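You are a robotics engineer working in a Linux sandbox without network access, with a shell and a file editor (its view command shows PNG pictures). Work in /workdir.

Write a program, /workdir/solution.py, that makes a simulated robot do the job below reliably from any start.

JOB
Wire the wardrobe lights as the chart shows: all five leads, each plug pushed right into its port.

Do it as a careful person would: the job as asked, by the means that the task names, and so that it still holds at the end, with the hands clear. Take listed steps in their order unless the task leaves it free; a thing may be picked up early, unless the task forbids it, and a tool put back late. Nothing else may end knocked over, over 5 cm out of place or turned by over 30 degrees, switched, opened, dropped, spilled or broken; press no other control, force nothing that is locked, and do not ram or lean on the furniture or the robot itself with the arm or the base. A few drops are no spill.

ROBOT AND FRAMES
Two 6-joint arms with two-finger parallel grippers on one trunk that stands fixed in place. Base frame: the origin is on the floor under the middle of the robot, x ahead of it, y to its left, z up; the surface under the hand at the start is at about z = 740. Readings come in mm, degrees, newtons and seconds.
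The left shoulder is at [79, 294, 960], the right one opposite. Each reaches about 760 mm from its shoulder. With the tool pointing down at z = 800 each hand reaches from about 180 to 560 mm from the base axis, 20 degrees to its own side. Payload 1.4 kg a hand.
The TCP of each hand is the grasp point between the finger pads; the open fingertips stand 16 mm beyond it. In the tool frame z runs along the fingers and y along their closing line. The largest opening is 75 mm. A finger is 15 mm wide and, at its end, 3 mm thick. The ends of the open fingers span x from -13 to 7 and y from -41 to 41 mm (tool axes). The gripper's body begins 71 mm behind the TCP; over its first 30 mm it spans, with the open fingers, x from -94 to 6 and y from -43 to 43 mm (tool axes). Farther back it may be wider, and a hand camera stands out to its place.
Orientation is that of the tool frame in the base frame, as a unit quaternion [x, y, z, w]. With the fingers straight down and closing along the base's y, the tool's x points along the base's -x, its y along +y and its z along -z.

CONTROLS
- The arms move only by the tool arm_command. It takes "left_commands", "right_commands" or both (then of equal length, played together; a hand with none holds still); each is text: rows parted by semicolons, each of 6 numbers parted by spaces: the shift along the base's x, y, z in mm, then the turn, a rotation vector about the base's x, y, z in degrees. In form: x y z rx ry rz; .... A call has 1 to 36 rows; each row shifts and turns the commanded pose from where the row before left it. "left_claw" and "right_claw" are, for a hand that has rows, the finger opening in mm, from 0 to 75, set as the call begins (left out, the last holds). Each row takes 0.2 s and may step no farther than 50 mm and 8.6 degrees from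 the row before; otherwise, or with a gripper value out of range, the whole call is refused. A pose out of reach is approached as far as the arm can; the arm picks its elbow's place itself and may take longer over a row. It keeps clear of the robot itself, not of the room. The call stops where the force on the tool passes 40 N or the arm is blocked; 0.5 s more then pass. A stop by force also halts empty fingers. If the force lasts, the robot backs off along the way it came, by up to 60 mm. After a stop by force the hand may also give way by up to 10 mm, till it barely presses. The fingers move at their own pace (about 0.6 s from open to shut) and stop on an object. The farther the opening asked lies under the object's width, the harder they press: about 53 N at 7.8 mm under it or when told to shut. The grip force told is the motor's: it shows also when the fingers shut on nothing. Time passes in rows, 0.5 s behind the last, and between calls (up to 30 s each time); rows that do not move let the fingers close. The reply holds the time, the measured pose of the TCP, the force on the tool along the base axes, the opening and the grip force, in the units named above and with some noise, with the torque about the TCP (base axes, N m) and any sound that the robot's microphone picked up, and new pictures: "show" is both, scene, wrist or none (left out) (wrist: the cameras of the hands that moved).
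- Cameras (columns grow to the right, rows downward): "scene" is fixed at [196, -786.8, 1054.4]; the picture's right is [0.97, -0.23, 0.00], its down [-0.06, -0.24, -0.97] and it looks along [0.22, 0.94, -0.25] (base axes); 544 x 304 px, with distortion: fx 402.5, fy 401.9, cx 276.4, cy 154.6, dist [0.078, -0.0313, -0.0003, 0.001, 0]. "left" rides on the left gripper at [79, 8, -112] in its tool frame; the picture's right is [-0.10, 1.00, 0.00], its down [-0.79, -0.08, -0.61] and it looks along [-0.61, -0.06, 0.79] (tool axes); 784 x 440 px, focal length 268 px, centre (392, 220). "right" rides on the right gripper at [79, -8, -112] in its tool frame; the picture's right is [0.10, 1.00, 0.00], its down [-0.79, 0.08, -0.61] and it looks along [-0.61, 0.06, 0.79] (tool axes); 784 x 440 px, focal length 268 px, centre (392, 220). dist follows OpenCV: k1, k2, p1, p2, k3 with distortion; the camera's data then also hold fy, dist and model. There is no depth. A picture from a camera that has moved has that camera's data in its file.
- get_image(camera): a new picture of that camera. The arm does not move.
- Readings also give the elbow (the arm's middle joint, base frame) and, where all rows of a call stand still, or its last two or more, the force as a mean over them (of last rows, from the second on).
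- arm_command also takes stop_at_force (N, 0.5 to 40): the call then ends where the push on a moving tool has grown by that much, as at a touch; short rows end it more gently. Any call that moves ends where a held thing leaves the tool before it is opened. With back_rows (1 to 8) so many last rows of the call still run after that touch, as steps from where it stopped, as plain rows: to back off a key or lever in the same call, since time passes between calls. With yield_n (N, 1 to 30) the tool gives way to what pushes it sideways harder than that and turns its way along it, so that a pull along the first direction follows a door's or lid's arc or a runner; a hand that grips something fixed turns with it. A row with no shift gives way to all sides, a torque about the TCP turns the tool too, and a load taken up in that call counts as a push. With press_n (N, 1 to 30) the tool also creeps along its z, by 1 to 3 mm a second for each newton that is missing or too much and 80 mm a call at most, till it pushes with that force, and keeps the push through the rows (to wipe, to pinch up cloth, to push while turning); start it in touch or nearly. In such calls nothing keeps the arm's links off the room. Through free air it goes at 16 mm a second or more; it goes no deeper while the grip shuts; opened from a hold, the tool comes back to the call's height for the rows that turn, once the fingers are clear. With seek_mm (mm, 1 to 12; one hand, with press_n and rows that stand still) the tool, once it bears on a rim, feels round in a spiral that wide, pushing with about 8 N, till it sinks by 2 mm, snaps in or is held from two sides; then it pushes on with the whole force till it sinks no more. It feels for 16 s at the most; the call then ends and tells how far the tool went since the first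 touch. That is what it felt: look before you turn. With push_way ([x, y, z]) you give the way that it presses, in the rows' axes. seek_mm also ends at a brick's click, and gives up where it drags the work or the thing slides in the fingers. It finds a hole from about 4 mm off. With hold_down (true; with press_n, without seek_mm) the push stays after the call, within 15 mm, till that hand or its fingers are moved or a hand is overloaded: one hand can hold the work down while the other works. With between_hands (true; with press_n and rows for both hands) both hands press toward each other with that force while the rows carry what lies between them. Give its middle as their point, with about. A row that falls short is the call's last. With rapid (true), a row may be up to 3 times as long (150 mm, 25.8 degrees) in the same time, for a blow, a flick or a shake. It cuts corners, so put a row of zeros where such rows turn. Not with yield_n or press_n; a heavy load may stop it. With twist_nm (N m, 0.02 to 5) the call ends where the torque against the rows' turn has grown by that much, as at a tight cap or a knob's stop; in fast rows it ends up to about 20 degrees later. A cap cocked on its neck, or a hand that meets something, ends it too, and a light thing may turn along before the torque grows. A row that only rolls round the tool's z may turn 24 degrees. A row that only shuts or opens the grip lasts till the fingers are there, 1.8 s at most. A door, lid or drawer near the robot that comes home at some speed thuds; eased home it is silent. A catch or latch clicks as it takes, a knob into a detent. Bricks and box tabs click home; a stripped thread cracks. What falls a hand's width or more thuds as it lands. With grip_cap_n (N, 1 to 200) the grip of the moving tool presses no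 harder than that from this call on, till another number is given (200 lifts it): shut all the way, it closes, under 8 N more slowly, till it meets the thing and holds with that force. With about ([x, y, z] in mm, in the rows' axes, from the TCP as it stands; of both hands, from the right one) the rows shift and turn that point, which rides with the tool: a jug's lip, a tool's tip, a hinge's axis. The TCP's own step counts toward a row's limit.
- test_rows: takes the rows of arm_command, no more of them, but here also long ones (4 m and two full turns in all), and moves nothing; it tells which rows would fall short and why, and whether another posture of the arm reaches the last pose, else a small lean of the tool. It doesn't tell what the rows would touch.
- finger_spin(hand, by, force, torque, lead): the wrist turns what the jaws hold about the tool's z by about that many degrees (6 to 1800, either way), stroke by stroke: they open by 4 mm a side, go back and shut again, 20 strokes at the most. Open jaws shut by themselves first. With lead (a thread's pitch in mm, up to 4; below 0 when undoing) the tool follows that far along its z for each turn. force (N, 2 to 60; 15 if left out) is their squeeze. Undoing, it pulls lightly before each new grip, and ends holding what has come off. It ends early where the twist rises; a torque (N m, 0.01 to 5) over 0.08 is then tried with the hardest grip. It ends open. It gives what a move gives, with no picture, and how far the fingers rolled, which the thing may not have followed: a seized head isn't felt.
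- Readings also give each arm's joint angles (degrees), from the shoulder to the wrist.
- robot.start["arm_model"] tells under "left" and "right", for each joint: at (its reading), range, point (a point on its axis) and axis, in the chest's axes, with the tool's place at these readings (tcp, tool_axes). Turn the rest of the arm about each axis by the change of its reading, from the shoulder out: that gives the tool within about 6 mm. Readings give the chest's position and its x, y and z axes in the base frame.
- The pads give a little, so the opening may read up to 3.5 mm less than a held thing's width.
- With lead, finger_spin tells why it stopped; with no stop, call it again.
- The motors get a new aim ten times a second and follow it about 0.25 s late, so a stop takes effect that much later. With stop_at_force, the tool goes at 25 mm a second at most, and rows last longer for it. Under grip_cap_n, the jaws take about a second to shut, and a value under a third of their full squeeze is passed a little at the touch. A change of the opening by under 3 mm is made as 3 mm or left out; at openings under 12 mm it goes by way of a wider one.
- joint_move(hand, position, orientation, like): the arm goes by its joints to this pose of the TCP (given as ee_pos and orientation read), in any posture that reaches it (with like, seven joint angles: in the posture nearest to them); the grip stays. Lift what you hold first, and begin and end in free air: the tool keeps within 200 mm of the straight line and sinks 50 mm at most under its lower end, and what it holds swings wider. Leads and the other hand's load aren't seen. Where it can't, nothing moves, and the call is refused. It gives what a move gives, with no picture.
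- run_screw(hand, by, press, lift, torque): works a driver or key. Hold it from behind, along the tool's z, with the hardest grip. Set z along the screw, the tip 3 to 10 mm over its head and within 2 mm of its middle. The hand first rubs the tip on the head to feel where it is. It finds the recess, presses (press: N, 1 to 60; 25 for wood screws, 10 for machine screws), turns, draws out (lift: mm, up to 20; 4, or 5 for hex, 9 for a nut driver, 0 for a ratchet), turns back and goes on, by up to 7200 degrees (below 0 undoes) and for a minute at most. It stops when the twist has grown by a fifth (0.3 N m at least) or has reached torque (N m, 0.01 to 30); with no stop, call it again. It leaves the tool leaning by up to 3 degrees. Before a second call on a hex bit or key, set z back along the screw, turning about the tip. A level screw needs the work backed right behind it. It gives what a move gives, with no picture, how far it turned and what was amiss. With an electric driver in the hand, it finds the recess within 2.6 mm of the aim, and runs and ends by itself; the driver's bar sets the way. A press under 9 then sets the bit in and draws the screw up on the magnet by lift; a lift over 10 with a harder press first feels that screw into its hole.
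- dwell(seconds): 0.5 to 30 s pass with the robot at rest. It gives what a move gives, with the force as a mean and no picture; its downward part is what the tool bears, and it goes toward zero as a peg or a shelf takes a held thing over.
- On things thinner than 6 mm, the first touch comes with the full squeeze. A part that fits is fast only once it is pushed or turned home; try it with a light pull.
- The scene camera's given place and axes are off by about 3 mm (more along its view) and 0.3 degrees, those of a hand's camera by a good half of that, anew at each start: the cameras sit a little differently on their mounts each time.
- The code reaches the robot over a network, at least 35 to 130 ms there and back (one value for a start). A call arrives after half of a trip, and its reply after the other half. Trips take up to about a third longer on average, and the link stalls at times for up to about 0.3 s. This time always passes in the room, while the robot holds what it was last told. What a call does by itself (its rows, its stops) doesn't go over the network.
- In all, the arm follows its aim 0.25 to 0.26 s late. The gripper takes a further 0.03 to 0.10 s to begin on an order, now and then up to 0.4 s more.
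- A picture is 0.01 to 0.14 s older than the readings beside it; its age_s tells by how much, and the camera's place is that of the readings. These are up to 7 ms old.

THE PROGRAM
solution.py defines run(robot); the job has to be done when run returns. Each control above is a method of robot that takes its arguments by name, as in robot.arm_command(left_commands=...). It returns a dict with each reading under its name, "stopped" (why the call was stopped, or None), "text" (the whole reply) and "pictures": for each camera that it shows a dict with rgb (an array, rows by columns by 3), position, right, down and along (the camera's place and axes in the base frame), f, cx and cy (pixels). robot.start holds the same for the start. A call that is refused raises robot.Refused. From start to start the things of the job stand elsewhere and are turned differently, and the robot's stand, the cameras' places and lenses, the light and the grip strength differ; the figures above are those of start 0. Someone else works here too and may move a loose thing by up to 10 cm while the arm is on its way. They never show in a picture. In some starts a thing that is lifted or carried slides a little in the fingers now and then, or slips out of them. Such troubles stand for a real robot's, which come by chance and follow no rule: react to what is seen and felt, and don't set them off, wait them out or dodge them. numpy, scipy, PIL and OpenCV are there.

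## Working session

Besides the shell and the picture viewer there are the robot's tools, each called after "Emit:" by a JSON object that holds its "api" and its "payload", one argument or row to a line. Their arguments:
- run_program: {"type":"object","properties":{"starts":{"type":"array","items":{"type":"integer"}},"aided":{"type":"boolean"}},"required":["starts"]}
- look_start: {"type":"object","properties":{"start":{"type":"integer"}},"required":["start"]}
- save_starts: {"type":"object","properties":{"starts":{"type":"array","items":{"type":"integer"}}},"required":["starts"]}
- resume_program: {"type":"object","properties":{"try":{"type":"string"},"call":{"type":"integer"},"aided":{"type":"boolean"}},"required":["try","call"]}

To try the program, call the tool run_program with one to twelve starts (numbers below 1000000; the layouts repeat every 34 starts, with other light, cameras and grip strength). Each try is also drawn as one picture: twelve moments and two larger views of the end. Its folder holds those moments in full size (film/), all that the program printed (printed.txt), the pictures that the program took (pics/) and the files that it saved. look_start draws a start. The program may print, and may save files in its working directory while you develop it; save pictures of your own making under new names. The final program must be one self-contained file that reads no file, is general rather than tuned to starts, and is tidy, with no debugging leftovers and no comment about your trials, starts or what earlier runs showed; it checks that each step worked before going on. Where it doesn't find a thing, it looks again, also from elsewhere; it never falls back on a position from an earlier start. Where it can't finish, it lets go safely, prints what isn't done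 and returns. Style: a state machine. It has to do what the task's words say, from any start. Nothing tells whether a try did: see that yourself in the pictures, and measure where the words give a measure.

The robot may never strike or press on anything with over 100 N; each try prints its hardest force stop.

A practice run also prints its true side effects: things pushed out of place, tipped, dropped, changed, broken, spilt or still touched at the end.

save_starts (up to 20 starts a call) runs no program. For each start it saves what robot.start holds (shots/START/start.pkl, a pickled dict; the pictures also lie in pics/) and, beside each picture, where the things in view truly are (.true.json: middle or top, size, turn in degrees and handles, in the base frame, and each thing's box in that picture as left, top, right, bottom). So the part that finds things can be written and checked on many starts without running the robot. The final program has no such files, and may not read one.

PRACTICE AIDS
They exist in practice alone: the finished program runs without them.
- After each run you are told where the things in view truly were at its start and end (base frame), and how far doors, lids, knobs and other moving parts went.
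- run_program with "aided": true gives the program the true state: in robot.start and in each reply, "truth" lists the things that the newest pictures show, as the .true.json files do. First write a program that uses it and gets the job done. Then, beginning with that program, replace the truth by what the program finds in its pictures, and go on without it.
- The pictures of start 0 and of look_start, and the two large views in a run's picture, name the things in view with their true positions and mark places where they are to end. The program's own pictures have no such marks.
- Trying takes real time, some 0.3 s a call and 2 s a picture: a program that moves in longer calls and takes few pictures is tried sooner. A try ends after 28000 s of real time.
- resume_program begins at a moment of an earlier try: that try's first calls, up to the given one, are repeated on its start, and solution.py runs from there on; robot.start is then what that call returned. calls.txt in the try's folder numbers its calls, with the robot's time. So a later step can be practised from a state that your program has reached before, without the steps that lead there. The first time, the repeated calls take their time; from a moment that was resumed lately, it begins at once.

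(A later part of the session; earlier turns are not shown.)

```bash
cd /workdir && grep -n "^class \|^def \|    def " solution.py | sed -n 1,200p | tail -60; sed -n '/^class Job/,$p' solution.py
```

```text
664:    def pose(self):
667:    def reading_for(self, pose):
670:    def angles_for(self, pose):
673:    def reaches(self, pose):
681:    def pushing(self, pose, force):
689:    def rows_through(self, readings, stride=45.0):
699:    def play(self, readings, stride=45.0, claw=None, look=False):
711:    def move(self, *poses, **options):
718:    def drive(self, *postures, **options):
721:    def ramp(self, angles, rows):
725:    def settle(self, pose, **options):
734:    def land(self, pose):
739:    def keep_picture(self):
742:    def locate(self, anywhere=False):
764:    def trust_view(self):
770:class Rig:
773:    def __init__(self, robot):
779:    def command(self, rows, claw=None, look=False):
796:    def drive_both(self, postures):
803:    def other(self, arm):
806:    def place_panel(self, arms):
842:def at_port(port, tip_x, sideways=0.0, up=0.0):
847:def setback(tilt):
852:def taking(plug, tilt):
856:def looking(arm, y, back=0.0, height=305.0):
867:def plug_in_port(views, port):
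873:def loose_plugs(plans, colour, seated):
887:def match_plugs(plans, colour, found, known, seated):
916:class Job:
919:    def __init__(self, robot):
934:    def run(self):
940:    def find_panel(self):
946:    def survey(self):
964:    def take_stock(self, colour):
981:    def choose(self):
994:    def drawback(self, port):
1000:    def way_for(self, port):
1012:    def spot_plug(self):
1026:    def approach(self):
1038:    def grasp(self):
1055:    def find_held(self):
1080:    def shift_held(self, axis, amount):
1086:    def holding(self):
1090:    def placing(self, plug):
1094:    def tip(self):
1098:    def entered(self):
1103:    def watch_plug(self):
1107:    def follow_slip(self):
1116:    def carry(self):
1123:    def bracing(self, plans, near=None):
1149:    def brace(self):
1163:    def hold_down(self):
1177:    def enter(self):
1204:    def push(self):
1221:    def release(self):
1242:    def set_down(self):
1250:    def let_go(self):
1254:    def withdraw(self):
1264:    def finish(self):
1273:def run(robot):
class Job:
    """A state machine: each state is a method that returns the next one."""

    def __init__(self, robot):
        self.rig = Rig(robot)
        self.known = {}                 # for each open port, where its plug was last seen
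        self.in_sight = {}              # those of them that the last survey showed
        self.seated = set()
        self.begun = set()              # the ports with a plug part of the way in
        self.attempts = dict.fromkeys(ORDER, 0)
        self.blind_looks = 0
        self.plans = []
        self.port = self.arm = self.holder = self.tilt = None
        self.held = None                # the plug's frame in the tool's
        self.braced_at = None           # the holder's pose while it is on the panel
        self.misses = []                # the tip's x each time that it met the face instead of the port
        self.pushes = 0

    def run(self):
        state = self.find_panel
        while state:
            state = state()

    # ---- looking ----
    def find_panel(self):
        arms = [arm for arm in self.rig.arms if arm.locate(anywhere=True)]
        if arms:
            self.rig.place_panel(arms)
        return self.survey

    def survey(self):
        aside, back, height = LOOK_AGAIN[self.blind_looks % len(LOOK_AGAIN)]
        # The arm that is farther over on the other's side makes room first.
        first, second = sorted(self.rig.arms,
                               key=lambda arm: arm.side * (arm.pose[1, 3] - LOOK_FROM[arm.hand]))
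        for arm in first, second:
            pose = looking(arm, LOOK_FROM[arm.hand] + arm.side * aside, back, height)
            arm.move(pose, claw=0, look=arm is second)
        first.play([], look=True)
        arms = [arm for arm in self.rig.arms if arm.locate(anywhere=True)]
        self.in_sight = {}
        if arms:
            self.rig.place_panel(arms)
            self.plans = [Plan(arm.view) for arm in arms]
            for colour in KIND:
                self.take_stock(colour)
        return self.choose

    def take_stock(self, colour):
        """Notes where the plugs of a colour are. If too many or too few lie loose, their ports tell why."""
        ports = {port for port in ORDER if COLOUR[port] == colour}
        found = loose_plugs(self.plans, colour, self.seated | self.begun)
        merits, expected = np.array([merit for merit, _ in found]), len(ports - self.seated - self.begun)
        for port in ports:
            plug, share = plug_in_port([plan.view for plan in self.plans], port)
            if np.sum(merits > 0.78) > expected and share < 0.2:
                self.seated.discard(port)
                self.begun.discard(port)
            elif np.sum(merits > 0.5) < expected and share > 0.5 and port not in self.seated:
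                self.begun.add(port)
                self.known[port] = plug
        self.in_sight |= match_plugs(self.plans, colour, found, self.known, self.seated | self.begun)
        self.in_sight |= {port: self.known[port] for port in ports & self.begun}
        self.known |= self.in_sight

    def choose(self):
        ports = [port for port in ORDER if port not in self.seated and self.attempts[port] < ATTEMPTS]
        for port in sorted((port for port in ports if port in self.in_sight), key=self.drawback):
            way = self.way_for(port)
            if way:
                self.port, (self.arm, self.tilt) = port, way
                self.holder = self.rig.other(self.arm)
                self.attempts[port] += 1
                self.blind_looks = 0
                return self.approach
        self.blind_looks += 1
        return self.survey if ports and self.blind_looks < 8 else self.finish

    def drawback(self, port):
        """Rises for a port that has given trouble, or in front of which another plug lies."""
        others = [apply(plug, [TAIL, TIP]) for other, plug in self.in_sight.items() if other != port]
        blocked = any(abs(y - PORT_Y[port]) < 22 and x > 20 for ends in others for x, y, _ in ends)
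        return self.attempts[port] // 2 + blocked

    def way_for(self, port):
        """The arm and the tilt with which a port's plug can be taken and put in, if there are any."""
        plug = self.known[port]
        middle = apply(self.rig.panel, (60, (plug[1, 3] + 2 * PORT_Y[port]) / 3, 0))
        for arm in self.rig.arms[::1 if middle[1] > 0 else -1]:
            for tilt in (20, 25, 15, 30, 10, 5, 0):
                poses = [taking(plug, tilt), taking(at_port(port, HOME_X), tilt)]
                if all(arm.reaches(moved(pose, z=up)) for pose in poses for up in (0, 45)):
                    return arm, tilt
        return None

    # ---- taking a plug ----
    def spot_plug(self):
        """Fits the plug to the working hand's picture. Tells whether it is near where it was known."""
        if not self.arm.locate():
            return False
        if self.port in self.begun:
            plug, share = plug_in_port([self.arm.view], self.port)
        else:
            steps = grid((0, -5, 5), (0, -5, 5), (0,))
            guesses = [self.known[self.port] @ frame(origin=step) for step in steps]
            plug, share = fit_plug(self.arm.view, COLOUR[self.port], guesses, "on panel")
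        if share > FOUND:
            self.known[self.port] = plug
        return share > FOUND

    def approach(self):
        arm, idle, plug = self.arm, self.holder, self.known[self.port]
        nearest = max(idle.side * plug[1, 3], idle.side * PORT_Y[self.port])
        if idle.side * idle.pose[1, 3] < nearest + 230:
            idle.move(looking(idle, idle.side * min(nearest + 230, 345)))
        arm.move(moved(taking(plug, self.tilt), z=50), claw=24, look=True)
        # If the panel fits poorly from here, it may have been moved: then it is surveyed again first.
        if self.spot_plug() and (arm.share > SURE_FIT or self.attempts[self.port] > 2):
            return self.grasp
        self.begun.discard(self.port)
        return self.withdraw

    def grasp(self):
        arm = self.arm
        for _ in range(3):
            steady = arm.settle(moved(taking(self.known[self.port], self.tilt), z=17), look=True)
            if not self.spot_plug():
                return self.withdraw
            if steady:
                break
        # A lying plug is taken with the fingertips on the panel.
        height = arm.usual_grip[2] if self.port in self.begun else min(-3, arm.usual_grip[2] - 4)
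        arm.land(moved(taking(self.known[self.port], self.tilt), z=height))
        arm.play([], claw=0, look=True)
        if not (self.watch_plug() and self.find_held()):
            return self.let_go
        self.misses, self.pushes, self.rig.sounds = [], 0, ""
        return self.brace if self.port in self.begun else self.carry

    def find_held(self):
        """Finds the plug just taken, and tells whether it is well held."""
        arm, was, lay = self.arm, self.known[self.port][:3, 3], self.port not in self.begun
        # The fingers have turned it into their line, and pushed it into their middle.
        across = unit(arm.pose[:3, 1] * (1, 1, 0))
        middle = was + across * (across @ (apply(arm.pose, GRIP) - was))
        axes = np.c_[np.cross(across, (0, 0, 1)), across, (0, 0, 1)]
        asides = [arm.usual_grip[1]] if arm.grips else (-2, 0, 2)
        plug, share = fit_plug(arm.view, COLOUR[self.port],
                               [frame(axes, middle - aside * across) for aside in asides], "just taken")
        self.held = inverse(arm.pose) @ plug
        grip = apply(inverse(self.held), GRIP)
        _, aside, above = grip - arm.usual_grip
        askew = abs(heading_of(plug)) > 25      # then the camera sees too little to be sure of its height
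        too_high = lay and above > (3.5 if askew or not arm.grips else 2.5)
        if share < 0.1 or too_high or abs(grip[0] + setback(self.tilt)) > 5:
            return False
        if lay and share > 0.5 and not askew:
            arm.grips.append(grip)
        elif arm.grips:
            self.held = self.held @ frame(origin=(0, aside, 0))
        if lay and askew:
            self.shift_held(2, (0.75 if arm.grips else 0.5) * above)
        return True

    def shift_held(self, axis, amount):
        """Corrects the held plug by so much on one axis, moving it along the camera's line of sight."""
        plug = self.arm.pose @ self.held
        sight = plug[:3, 3] - apply(self.arm.pose, CAMERA)
        self.held = inverse(self.arm.pose) @ moved(plug, *(sight * amount / sight[axis]))

    def holding(self):
        return 7.5 < self.arm.opening < 12.0

    # ---- bringing it to its port ----
    def placing(self, plug):
        """The tool's pose that brings the held plug to this frame."""
        return plug @ inverse(self.held)

    def tip(self):
        """Where the held plug's tip is: its x, and how far it is left of and above the port."""
        return apply(self.arm.pose @ self.held, TIP) - (0, PORT_Y[self.port], PORT_Z)

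    def entered(self):
        """Whether the tip is in the port, rather than before it or on the face around it."""
        depth, *aside = self.tip()
        return depth > FACE_X + 1.5 + 0.6 * max(0, np.hypot(*aside) - 1)

    def watch_plug(self):
        """Finds the hand in the last picture. Tells whether that worked, and the plug is still held."""
        return self.holding() and self.arm.locate()

    def follow_slip(self):
        """Takes the plug's new place if it has clearly moved in the fingers, and tells whether so."""
        before = self.arm.pose @ self.held
        plug, share = fit_plug(self.arm.view, COLOUR[self.port], [before], "in fingers")
        slipped = share > 0.55 and np.linalg.norm(apply(plug, TIP) - apply(before, TIP)) > 3.5
        if slipped:
            self.held = inverse(self.arm.pose) @ plug
        return slipped

    def carry(self):
        arm = self.arm
        way = [self.placing(at_port(self.port, x, up=up)) for x, up in ((55, 20), (70, 12))]
        arm.move(moved(arm.pose, z=32), *way, stride=20, look=True)
        return self.brace if self.watch_plug() else self.set_down

    # ---- holding the panel down, as it would else slide away under the push ----
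    def bracing(self, plans, near=None):
        """A pose for the idle hand on a bare part of the panel, as near in line with the port as may be."""
        holder = self.holder
        spots = grid(range(-140, 61, 10), range(-380, 381, 10))
        aside = holder.side * (spots[:, 1] - PORT_Y[self.port])
        cost = aside + 0.1 * np.abs(spots[:, 0]) + 1000 * (aside < 60)
        for plan in plans:
            clutter = cv2.dilate(np.max(list(plan.narrow.values()), 0), disc(31))
            cost += 300 * (plan.at(clutter, spots) > 0.25)
        for port in self.seated:        # its cord hangs above the panel, so a plan misplaces it
            cost += 300 * ((spots[:, 0] > 5) & (np.abs(spots[:, 1] - PORT_Y[port]) < 28))
        if near is not None:
            cost += np.linalg.norm(spots - near[:2, 3], axis=1)
        working = [self.placing(at_port(self.port, x)) for x in (70, HOME_X + 5)]
        shoulder = apply(inverse(self.rig.panel), holder.chain.points[0])
        for x, y in spots[np.argsort(cost)[:500]]:
            heading = np.clip(np.degrees(np.arctan2(y - shoulder[1], x - shoulder[0])), -60, 60)
            for tilt in (15, 0, 30):
                pose = hand_at((x, y, 5), tilt, heading)
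                poses = pose, moved(pose, z=50)
                if (all(gap_between(one, other) > 45 for one in poses for other in working)
                        and all(map(holder.reaches, poses))
                        and clear_of_trunk(holder.chain.forward(holder.pushing(pose, FIRM_HOLD))[0])):
                    return pose
        return None

    def brace(self):
        holder = self.holder
        pose = self.bracing(self.plans)
        if pose is not None:
            holder.move(moved(pose, z=50), claw=0, look=True)
            if holder.locate():
                pose = self.bracing([Plan(holder.view)], pose)
        if pose is not None:
            holder.move(moved(pose, z=50), moved(pose, z=12), stride=20)
            self.braced_at = pose
        if pose is not None and self.hold_down():
            return self.push if self.port in self.begun else self.enter
        return self.release if self.port in self.begun else self.set_down

    def hold_down(self):
        """Lands and loads the holder unless it bears on the panel already. Tells whether it does."""
        holder = self.holder
        for _ in range(3):
            if holder.lead > LEAST_LEAD:
                break
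            holder.play([holder.reading_for(moved(self.braced_at, z=-13))], stride=3.5)
            self.braced_at = holder.pose
            full = holder.chain.forward(holder.pushing(self.braced_at, HOLD_DOWN))[0]
            share = min(1, LONGEST_LEAD / np.linalg.norm(full[:3, 3] - holder.reading[:3, 3]))
            holder.drive(*holder.ramp(holder.pushing(self.braced_at, share * HOLD_DOWN), 5))
        return holder.lead > LEAST_LEAD

    # ---- putting it in ----
    def enter(self):
        arm, probe = self.arm, PROBES[len(self.misses)]
        for _ in range(3):
            steady = arm.settle(self.placing(at_port(self.port, FACE_X - 6, *probe)), look=True)
            if not self.watch_plug():
                return self.set_down
            if self.misses and self.tip()[0] > self.misses[-1] - 2 and not steady:
                return self.push        # the tip does not come back, so it is in the port after all
            if not self.follow_slip() and steady:
                break
        if not self.hold_down():
            return self.set_down
        unloaded = arm.error
        at_face = self.placing(at_port(self.port, FACE_X + 2, *probe))
        touch, light = arm.angles_for(at_face), arm.pushing(at_face, (4, 0, 0))
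        inside = arm.pushing(self.placing(at_port(self.port, FACE_X + 5)), (11, 0, 0))
        arm.drive(*arm.ramp(touch, 2), *(touch + SHAKE[:16]), *np.linspace(touch, light, 3)[1:],
                  *(light + SHAKE[4:12]), *np.linspace(light, inside, 5)[1:], look=True)
        if not self.watch_plug():
            return self.set_down
        if self.entered():
            return self.push
        self.shift_held(0, np.clip(FACE_X - 0.4 - self.tip()[0], 0, 4))      # the tip is on the face
        self.misses.append(self.tip()[0])
        arm.error = unloaded
        return self.enter if len(self.misses) < len(PROBES) else self.set_down

    def push(self):
        """Both hands bear on harder for a moment, till the plug has snapped in."""
        arm, holder = self.arm, self.holder
        if "snap" in self.rig.sounds or self.pushes == len(PUSHES) or not self.hold_down():
            return self.release
        force = PUSHES[self.pushes] - np.clip(1.2 * self.tip(), -4, 4) * (0, 1, 1)
        self.pushes += 1
        home = self.placing(at_port(self.port, HOME_X))
        hard, easy = arm.pushing(home, force), arm.pushing(home, (3, 0, 0))
        pressed = holder.pushing(self.braced_at, FIRM_HOLD)
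        rising = np.linspace(holder.aimed_angles, pressed, 6)
        self.rig.drive_both({arm: [*arm.ramp(hard, 8), hard, *np.linspace(hard, easy, 7)[1:]],
                             holder: [*rising[1:], *[pressed] * 5, *rising[::-1]]})
        arm.play([], look=True)
        straight = self.watch_plug() and np.hypot(*self.tip()[1:]) < 4.5
        return self.push if straight else self.release

    def release(self):
        """Lets the plug go, and looks how far it is in."""
        arm, port = self.arm, self.port
        arm.drive(arm.angles)
        arm.play([], claw=30)
        arm.move(moved(arm.pose, -4, 0, 35), stride=12, look=True)
        arm.locate()
        plug, share = plug_in_port([arm.view], port)
        depth = apply(plug, TIP)[0]
        self.begun.discard(port)
        if "snap" in self.rig.sounds:
            home = share > 0.3 and (depth > HOME_X - 3 or share < 0.7)
        else:
            home = share > FOUND and depth > HOME_X - 1.2
        if home:
            self.seated.add(port)
        elif share > FOUND:
            self.begun.add(port)
        self.known[port] = at_port(port, depth)
        return self.withdraw

    def set_down(self):
        """Lays the plug down in front of its port, to take it anew."""
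        if self.holding():
            self.known[self.port] = lying(20, PORT_Y[self.port], 0)
            self.arm.move(self.placing(at_port(self.port, 50)), stride=12)
            self.arm.land(self.placing(self.known[self.port]))
        return self.let_go

    def let_go(self):
        self.arm.play([], claw=24)
        return self.withdraw

    def withdraw(self):
        arm, holder = self.arm, self.holder
        height = apply(arm.pose, GRIP)[2]
        if height < 40:
            arm.move(moved(arm.pose, -5, 0, 60 - height), stride=20)
        if self.braced_at is not None:
            holder.move(holder.pose, moved(holder.pose, x=10, z=70), stride=30)
        self.held = self.braced_at = None
        return self.survey

    def finish(self):
        missing = [port for port in ORDER if port not in self.seated]
        if missing:
            print("Not done: no plug is right in " + ", ".join(missing))
        else:
            print("All five leads are plugged in.")
        return None


def run(robot):
    Job(robot).run()
```

```bash
cd /workdir && ls runs/028_start71326/pics/*.png | sed 's/.*\///' | tail -45 | tr '\n' ' '; cat runs/028_start71326/pics/211_right.json | cut -c1-600; sed -n '/^class Rig/,/^def at_port/p' solution.py; grep -n "^ORDER" -A3 solution.py
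```

```text
188_right.png 190_right.png 191_right.png 193_right.png 194_right.png 195_left.png 200_right.png 201_right.png 203_right.png 207_right.png 211_right.png 212_left.png 213_right.png 214_right.png 217_right.png 218_right.png 219_left.png 223_right.png 224_right.png 227_right.png 229_right.png 231_right.png 234_right.png 237_right.png 238_left.png 239_right.png 240_right.png 242_right.png 244_right.png 245_left.png 250_right.png 253_right.png 257_right.png 258_left.png 259_right.png 260_right.png 262_right.png 263_right.png 264_left.png 269_right.png 270_right.png 272_right.png 275_right.png 278_right.png 279_left.png {"position": [276.3, -169.3, 1055.3], "right": [-0.0773, 0.997, -0.005], "down": [0.7179, 0.0592, 0.6936], "along": [0.6918, 0.0501, -0.7204], "f": 267.9, "cx": 392.0, "cy": 220.0, "age_s": 0.035}
class Rig:
    """The robot, its last reply, and the panel's frame in the base frame."""

    def __init__(self, robot):
        self.robot, self.reply = robot, robot.start
        self.panel = frame(origin=(400, 0, PANEL_TOP))
        self.sounds = ""
        self.left, self.right = self.arms = Arm(self, "left"), Arm(self, "right")

    def command(self, rows, claw=None, look=False):
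        """One call of arm_command, with the rows for each arm. Tells whether all of them ran."""
        options = {"show": "wrist" if look else "none"}
        for arm, own in rows.items():
            options[arm.hand + "_commands"] = ";".join(" ".join(f"{v:.3f}" for v in row) for row in own)
            if claw is not None:
                options[arm.hand + "_claw"] = claw
        try:
            self.reply = self.robot.arm_command(**options)
        except self.robot.Refused as refusal:
            self.reply = self.reply | {"stopped": str(refusal) or "refused", "heard": ""}
        self.sounds += str(self.reply.get("heard", ""))
        if self.reply["stopped"]:
            for arm in self.arms:
                arm.aim = arm.reading
        return not self.reply["stopped"] and "out of reach" not in self.reply["text"]

    def drive_both(self, postures):
        """Drives both arms through their postures at once."""
        rows = {arm: arm.rows_through([arm.chain.forward(angles)[0] for angles in own])
                for arm, own in postures.items()}
        count = max(map(len, rows.values()))
        self.command({arm: own + [REST] * (count - len(own)) for arm, own in rows.items()})

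    def other(self, arm):
        return self.right if arm is self.left else self.left

    def place_panel(self, arms):
        """Lays the panel where the located pictures of these arms show it."""
        marks = WRIST + 60 * np.r_[np.eye(3)[:2], -np.eye(3)[:2]]
        pairs = [[apply(camera @ inverse(arm.view.mount), marks)[:, :2] @ (1, 1j)
                  for camera in (arm.view.pose, arm.view.read)] for arm in arms]
        on_panel, in_base = np.concatenate(pairs, 1)
        yaw = np.angle(np.vdot(on_panel - on_panel.mean(), in_base - in_base.mean()))
        origin = in_base.mean() - np.exp(1j * yaw) * on_panel.mean()
        self.panel = frame(turn("z", np.degrees(yaw)), (origin.real, origin.imag, PANEL_TOP))
        for arm in arms:
            arm.trust_view()


# ----------------------------------------------------------------------------------------------
# The job
# ----------------------------------------------------------------------------------------------
CHART = [("red", "DRIVER OUT", "SWITCH IN"), ("black", "SWITCH OUT", "SPLITTER IN")]
CHART += [("white", f"SPLITTER {number}", f"LIGHT {number}") for number in (1, 2, 3)]
COLOUR = {port: colour for colour, *ports in CHART for port in ports}
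# In this order the plugs clear the way to the ports for one another.
ORDER = ["SPLITTER 1", "SPLITTER IN", "SWITCH OUT", "DRIVER OUT", "SWITCH IN",
         "LIGHT 1", "SPLITTER 2", "LIGHT 3", "SPLITTER 3", "LIGHT 2"]
HOME_X = FACE_X + BARREL                # of the tip of a plug that is right in
LOOK_FROM = {"left": 205.0, "right": -110.0}
LOOK_AGAIN = [(0, 0, 305), (60, -30, 340), (-50, 40, 290), (120, -60, 350)]    # aside, ahead, height
HOLD_DOWN = np.array([-7.0, 0, -16])    # N, on the panel by the idle hand
FIRM_HOLD = 1.25 * HOLD_DOWN            # for as long as a push lasts
LEAST_LEAD = 30.0                       # of the command over a hand that bears on the panel
LONGEST_LEAD = 105.0                    # with more of it at rest, the arm counts as blocked
# Where to feel for a port, in turn: to its left and above it.
PROBES = [(0, 0.7), (0, 0.7), (0, 2.2), (0, -1), (1.5, 0.7), (-1.5, 0.7)]
PUSHES = [(22, 0, 0), (24, 0, -4), (26, 0, 3)]          # N; the later ones free a plug that has wedged
FOUND = 0.42                            # share of a plug's outline that shows it to be there
ATTEMPTS = 6


def at_port(port, tip_x, sideways=0.0, up=0.0):
826:ORDER = ["SPLITTER 1", "SPLITTER IN", "SWITCH OUT", "DRIVER OUT", "SWITCH IN",
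827-         "LIGHT 1", "SPLITTER 2", "LIGHT 3", "SPLITTER 3", "LIGHT 2"]
828-HOME_X = FACE_X + BARREL                # of the tip of a plug that is right in
829-LOOK_FROM = {"left": 205.0, "right": -110.0}
```

```bash
cd /workdir && cat > t48.py <<'E'
import cv2,numpy as np
d='runs/028_start71326/pics/'
names=['207_right','211_right','213_right','214_right','217_right','218_right','223_right','224_right','227_right','229_right','231_right','234_right','237_right','239_right','240_right','242_right','244_right','250_right','253_right','257_right']
T=[]
for n in names:
    im=cv2.imread(d+n+'.png'); c=im[120:340,232:552]; c=cv2.resize(c,None,fx=1.2,fy=1.2)
    cv2.putText(c,n,(4,16),0,0.55,(0,255,255),2); T.append(c)
cv2.imwrite('v/c71326.png',np.vstack([np.hstack(T[i:i+4]) for i in range(0,20,4)]))
E
python3 t48.py
```

```text
(no output)
```

View /workdir/v/c71326.png

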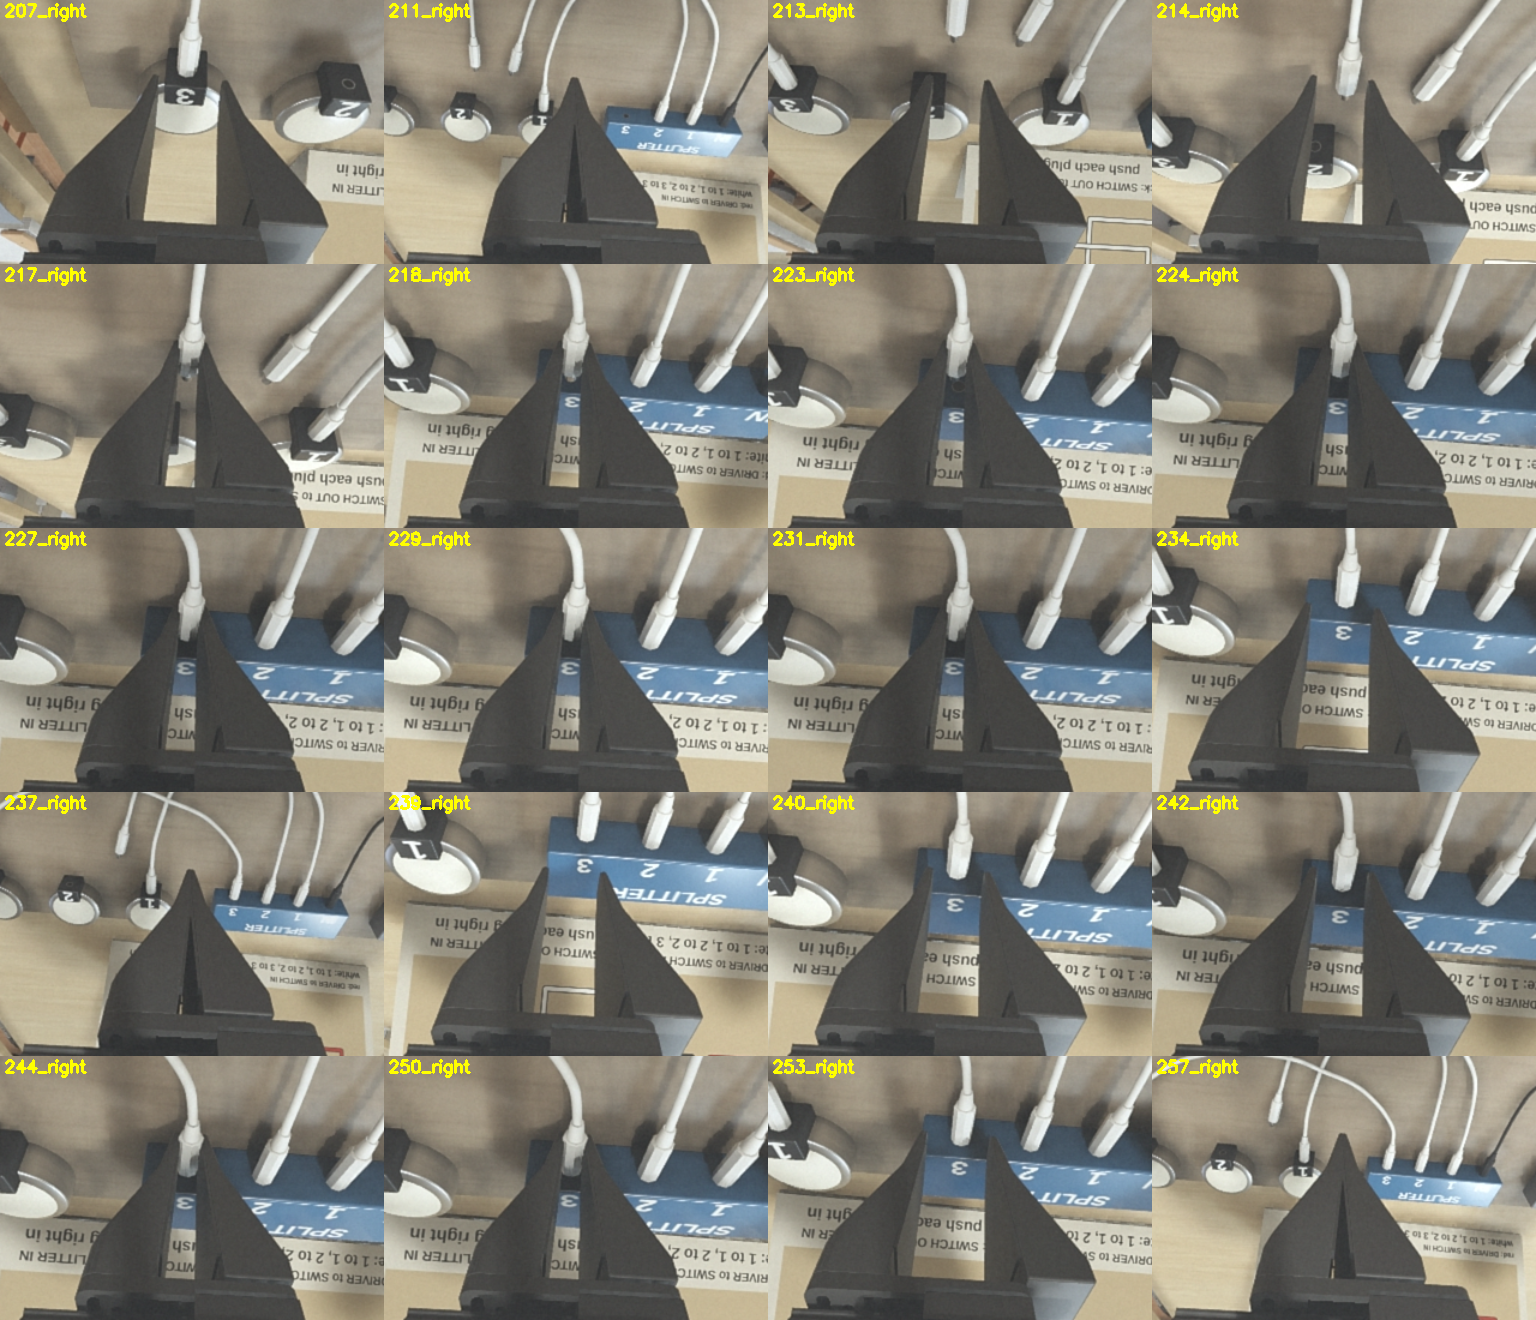

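```bash
cd /workdir && cat > t49.py <<'E'
import numpy as np,glob
for d in sorted(glob.glob('runs/027_*')+glob.glob('runs/028_*')):
    t=np.array([float(l.split()[1]) for l in open(d+'/calls.txt')]); dt=np.diff(np.r_[0,t])
    pushes=sum(1 for i in range(len(dt)-1) if 3.75<dt[i]<4.25 and 1.25<dt[i+1]<1.75)
    enters=sum(1 for i in range(len(dt)-1) if 7.3<dt[i]<7.9 and 5.4<dt[i-1]<5.9 and 1.9<dt[i-2]<2.3 or 7.3<dt[i]<7.9 and 5.4<dt[i-1]<5.9 and 5.2<dt[i-2]<5.9)
    grasps=sum(1 for i in range(1,len(dt)-1) if 5.6<dt[i]<6.05 and 1.5<dt[i+1]<1.85 or 5.5<dt[i]<6.05 and 1.5<dt[i+1]<1.85)
    print(d,len(t),'grasps',grasps,'enters',enters,'pushes',pushes)
d='runs/028_start63451'
t=np.array([float(l.split()[1]) for l in open(d+'/calls.txt')]); dt=np.diff(np.r_[0,t]); out=''
for i,x in enumerate(dt):
    out+=('\n[%d] '%(i+1) if i and x>5.9 and dt[i-1]<1.7 else '')+'%.1f '%x
print(out)
E
python3 t49.py; cmp solution.py runs/028_start71326/solution.py && echo same; grep -n "open(\|pickle\|truth\|imread\|imwrite\|note(" solution.py
```

```text
runs/027_start40805 208 grasps 7 enters 7 pushes 9
runs/027_start52713 210 grasps 3 enters 6 pushes 10
runs/028_start61201 211 grasps 9 enters 10 pushes 10
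runs/028_start62326 210 grasps 3 enters 5 pushes 10
runs/028_start63451 215 grasps 10 enters 8 pushes 10
runs/028_start64576 209 grasps 10 enters 7 pushes 10
runs/028_start65701 209 grasps 7 enters 7 pushes 10
runs/028_start66826 208 grasps 7 enters 6 pushes 10
runs/028_start67951 209 grasps 7 enters 8 pushes 10
runs/028_start69076 212 grasps 8 enters 6 pushes 9
runs/028_start70201 208 grasps 10 enters 10 pushes 10
runs/028_start71326 232 grasps 11 enters 9 pushes 13
3.5 1.4 1.4 
[4] 6.7 2.0 7.8 5.8 1.6 2.6 3.9 3.2 2.6 2.0 5.6 5.3 7.5 3.9 1.4 1.3 1.6 1.6 2.5 2.2 2.2 1.4 
[26] 8.3 1.8 7.6 5.8 1.6 2.7 3.9 3.3 2.6 2.0 5.6 7.5 7.4 7.5 3.9 1.4 1.3 1.6 1.6 2.4 2.2 2.2 1.4 
[49] 8.3 7.5 5.7 1.6 2.9 2.8 3.1 2.6 2.0 5.5 7.5 3.9 1.4 1.3 1.5 1.6 2.5 2.6 2.0 1.4 
[69] 9.0 7.4 5.7 1.6 2.3 2.9 3.6 2.6 2.0 5.6 7.5 3.9 1.4 1.3 1.5 1.6 2.5 2.8 2.2 1.4 
[89] 9.0 7.4 5.8 1.6 2.2 2.9 3.3 2.6 2.0 5.6 7.5 3.9 1.4 1.2 1.6 1.6 2.5 2.6 2.0 1.4 
[109] 7.6 2.0 7.1 5.3 5.8 1.6 3.0 3.6 9.7 2.6 2.0 5.6 7.5 3.8 1.4 1.3 1.6 1.6 2.3 2.0 2.0 1.4 
[131] 7.4 2.4 7.0 5.3 5.3 5.7 1.6 2.3 1.9 3.2 2.6 2.0 5.6 7.5 3.8 1.4 1.3 1.6 1.6 2.3 2.3 1.8 1.5 
[154] 7.8 7.5 5.7 1.6 1.9 3.1 3.0 2.6 2.0 5.6 7.4 3.9 1.4 1.3 1.6 1.6 2.4 3.0 2.4 1.4 
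[174] 8.1 7.3 5.7 1.6 3.5 3.6 10.1 2.6 2.0 5.4 5.3 7.5 4.0 1.4 1.3 1.5 1.6 2.5 2.0 1.8 1.4 
[195] 6.9 7.4 5.4 5.7 1.6 2.4 4.2 3.6 2.6 2.0 5.6 7.4 3.9 1.4 1.3 1.6 1.5 2.5 2.4 2.2 1.4 
same
```

```bash
cd /workdir && cat > t50.py <<'E'
import numpy as np,glob
for d in sorted(glob.glob('runs/027_*')+glob.glob('runs/028_*')):
    t=np.array([float(l.split()[1]) for l in open(d+'/calls.txt')]); dt=np.diff(np.r_[0,t])
    rows=[]
    for i in range(2,len(dt)-1):
        if 3.6<dt[i]<4.5 and dt[i+1]<1.9 and dt[i-1]>7:      # first push after entering
            j=i-1;n=0
            while dt[j]>4.9: n+=dt[j]>7; j-=1
            rows.append(int(n))
    print(d,len(t),'feels per insertion',rows)
E
python3 t50.py
```

```text
runs/027_start40805 208 feels per insertion [1, 1, 1, 1, 1, 1, 1, 1, 1]
runs/027_start52713 210 feels per insertion [2, 1, 1, 1, 1, 1, 1, 1, 1, 1]
runs/028_start61201 211 feels per insertion [1, 1, 1, 1, 1, 1, 1, 1, 3, 1]
runs/028_start62326 210 feels per insertion [2, 1, 1, 1, 1, 1, 1, 1, 1, 1]
runs/028_start63451 215 feels per insertion [1, 3, 1, 1, 1, 1, 1, 1, 1, 1]
runs/028_start64576 209 feels per insertion [1, 1, 1, 1, 1, 1, 1, 1, 1, 1]
runs/028_start65701 209 feels per insertion [1, 1, 1, 1, 1, 1, 1, 1, 1, 1]
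runs/028_start66826 208 feels per insertion [1, 1, 1, 1, 1, 1, 1, 1, 1, 1]
runs/028_start67951 209 feels per insertion [1, 1, 1, 1, 1, 1, 1, 1, 1, 1]
runs/028_start69076 212 feels per insertion [1, 1, 1, 1, 1, 3, 1, 1, 1]
runs/028_start70201 208 feels per insertion [1, 1, 1, 1, 1, 1, 1, 1, 1, 1]
runs/028_start71326 232 feels per insertion [1, 1, 1, 1, 1, 1, 1, 1, 1, 1]
```

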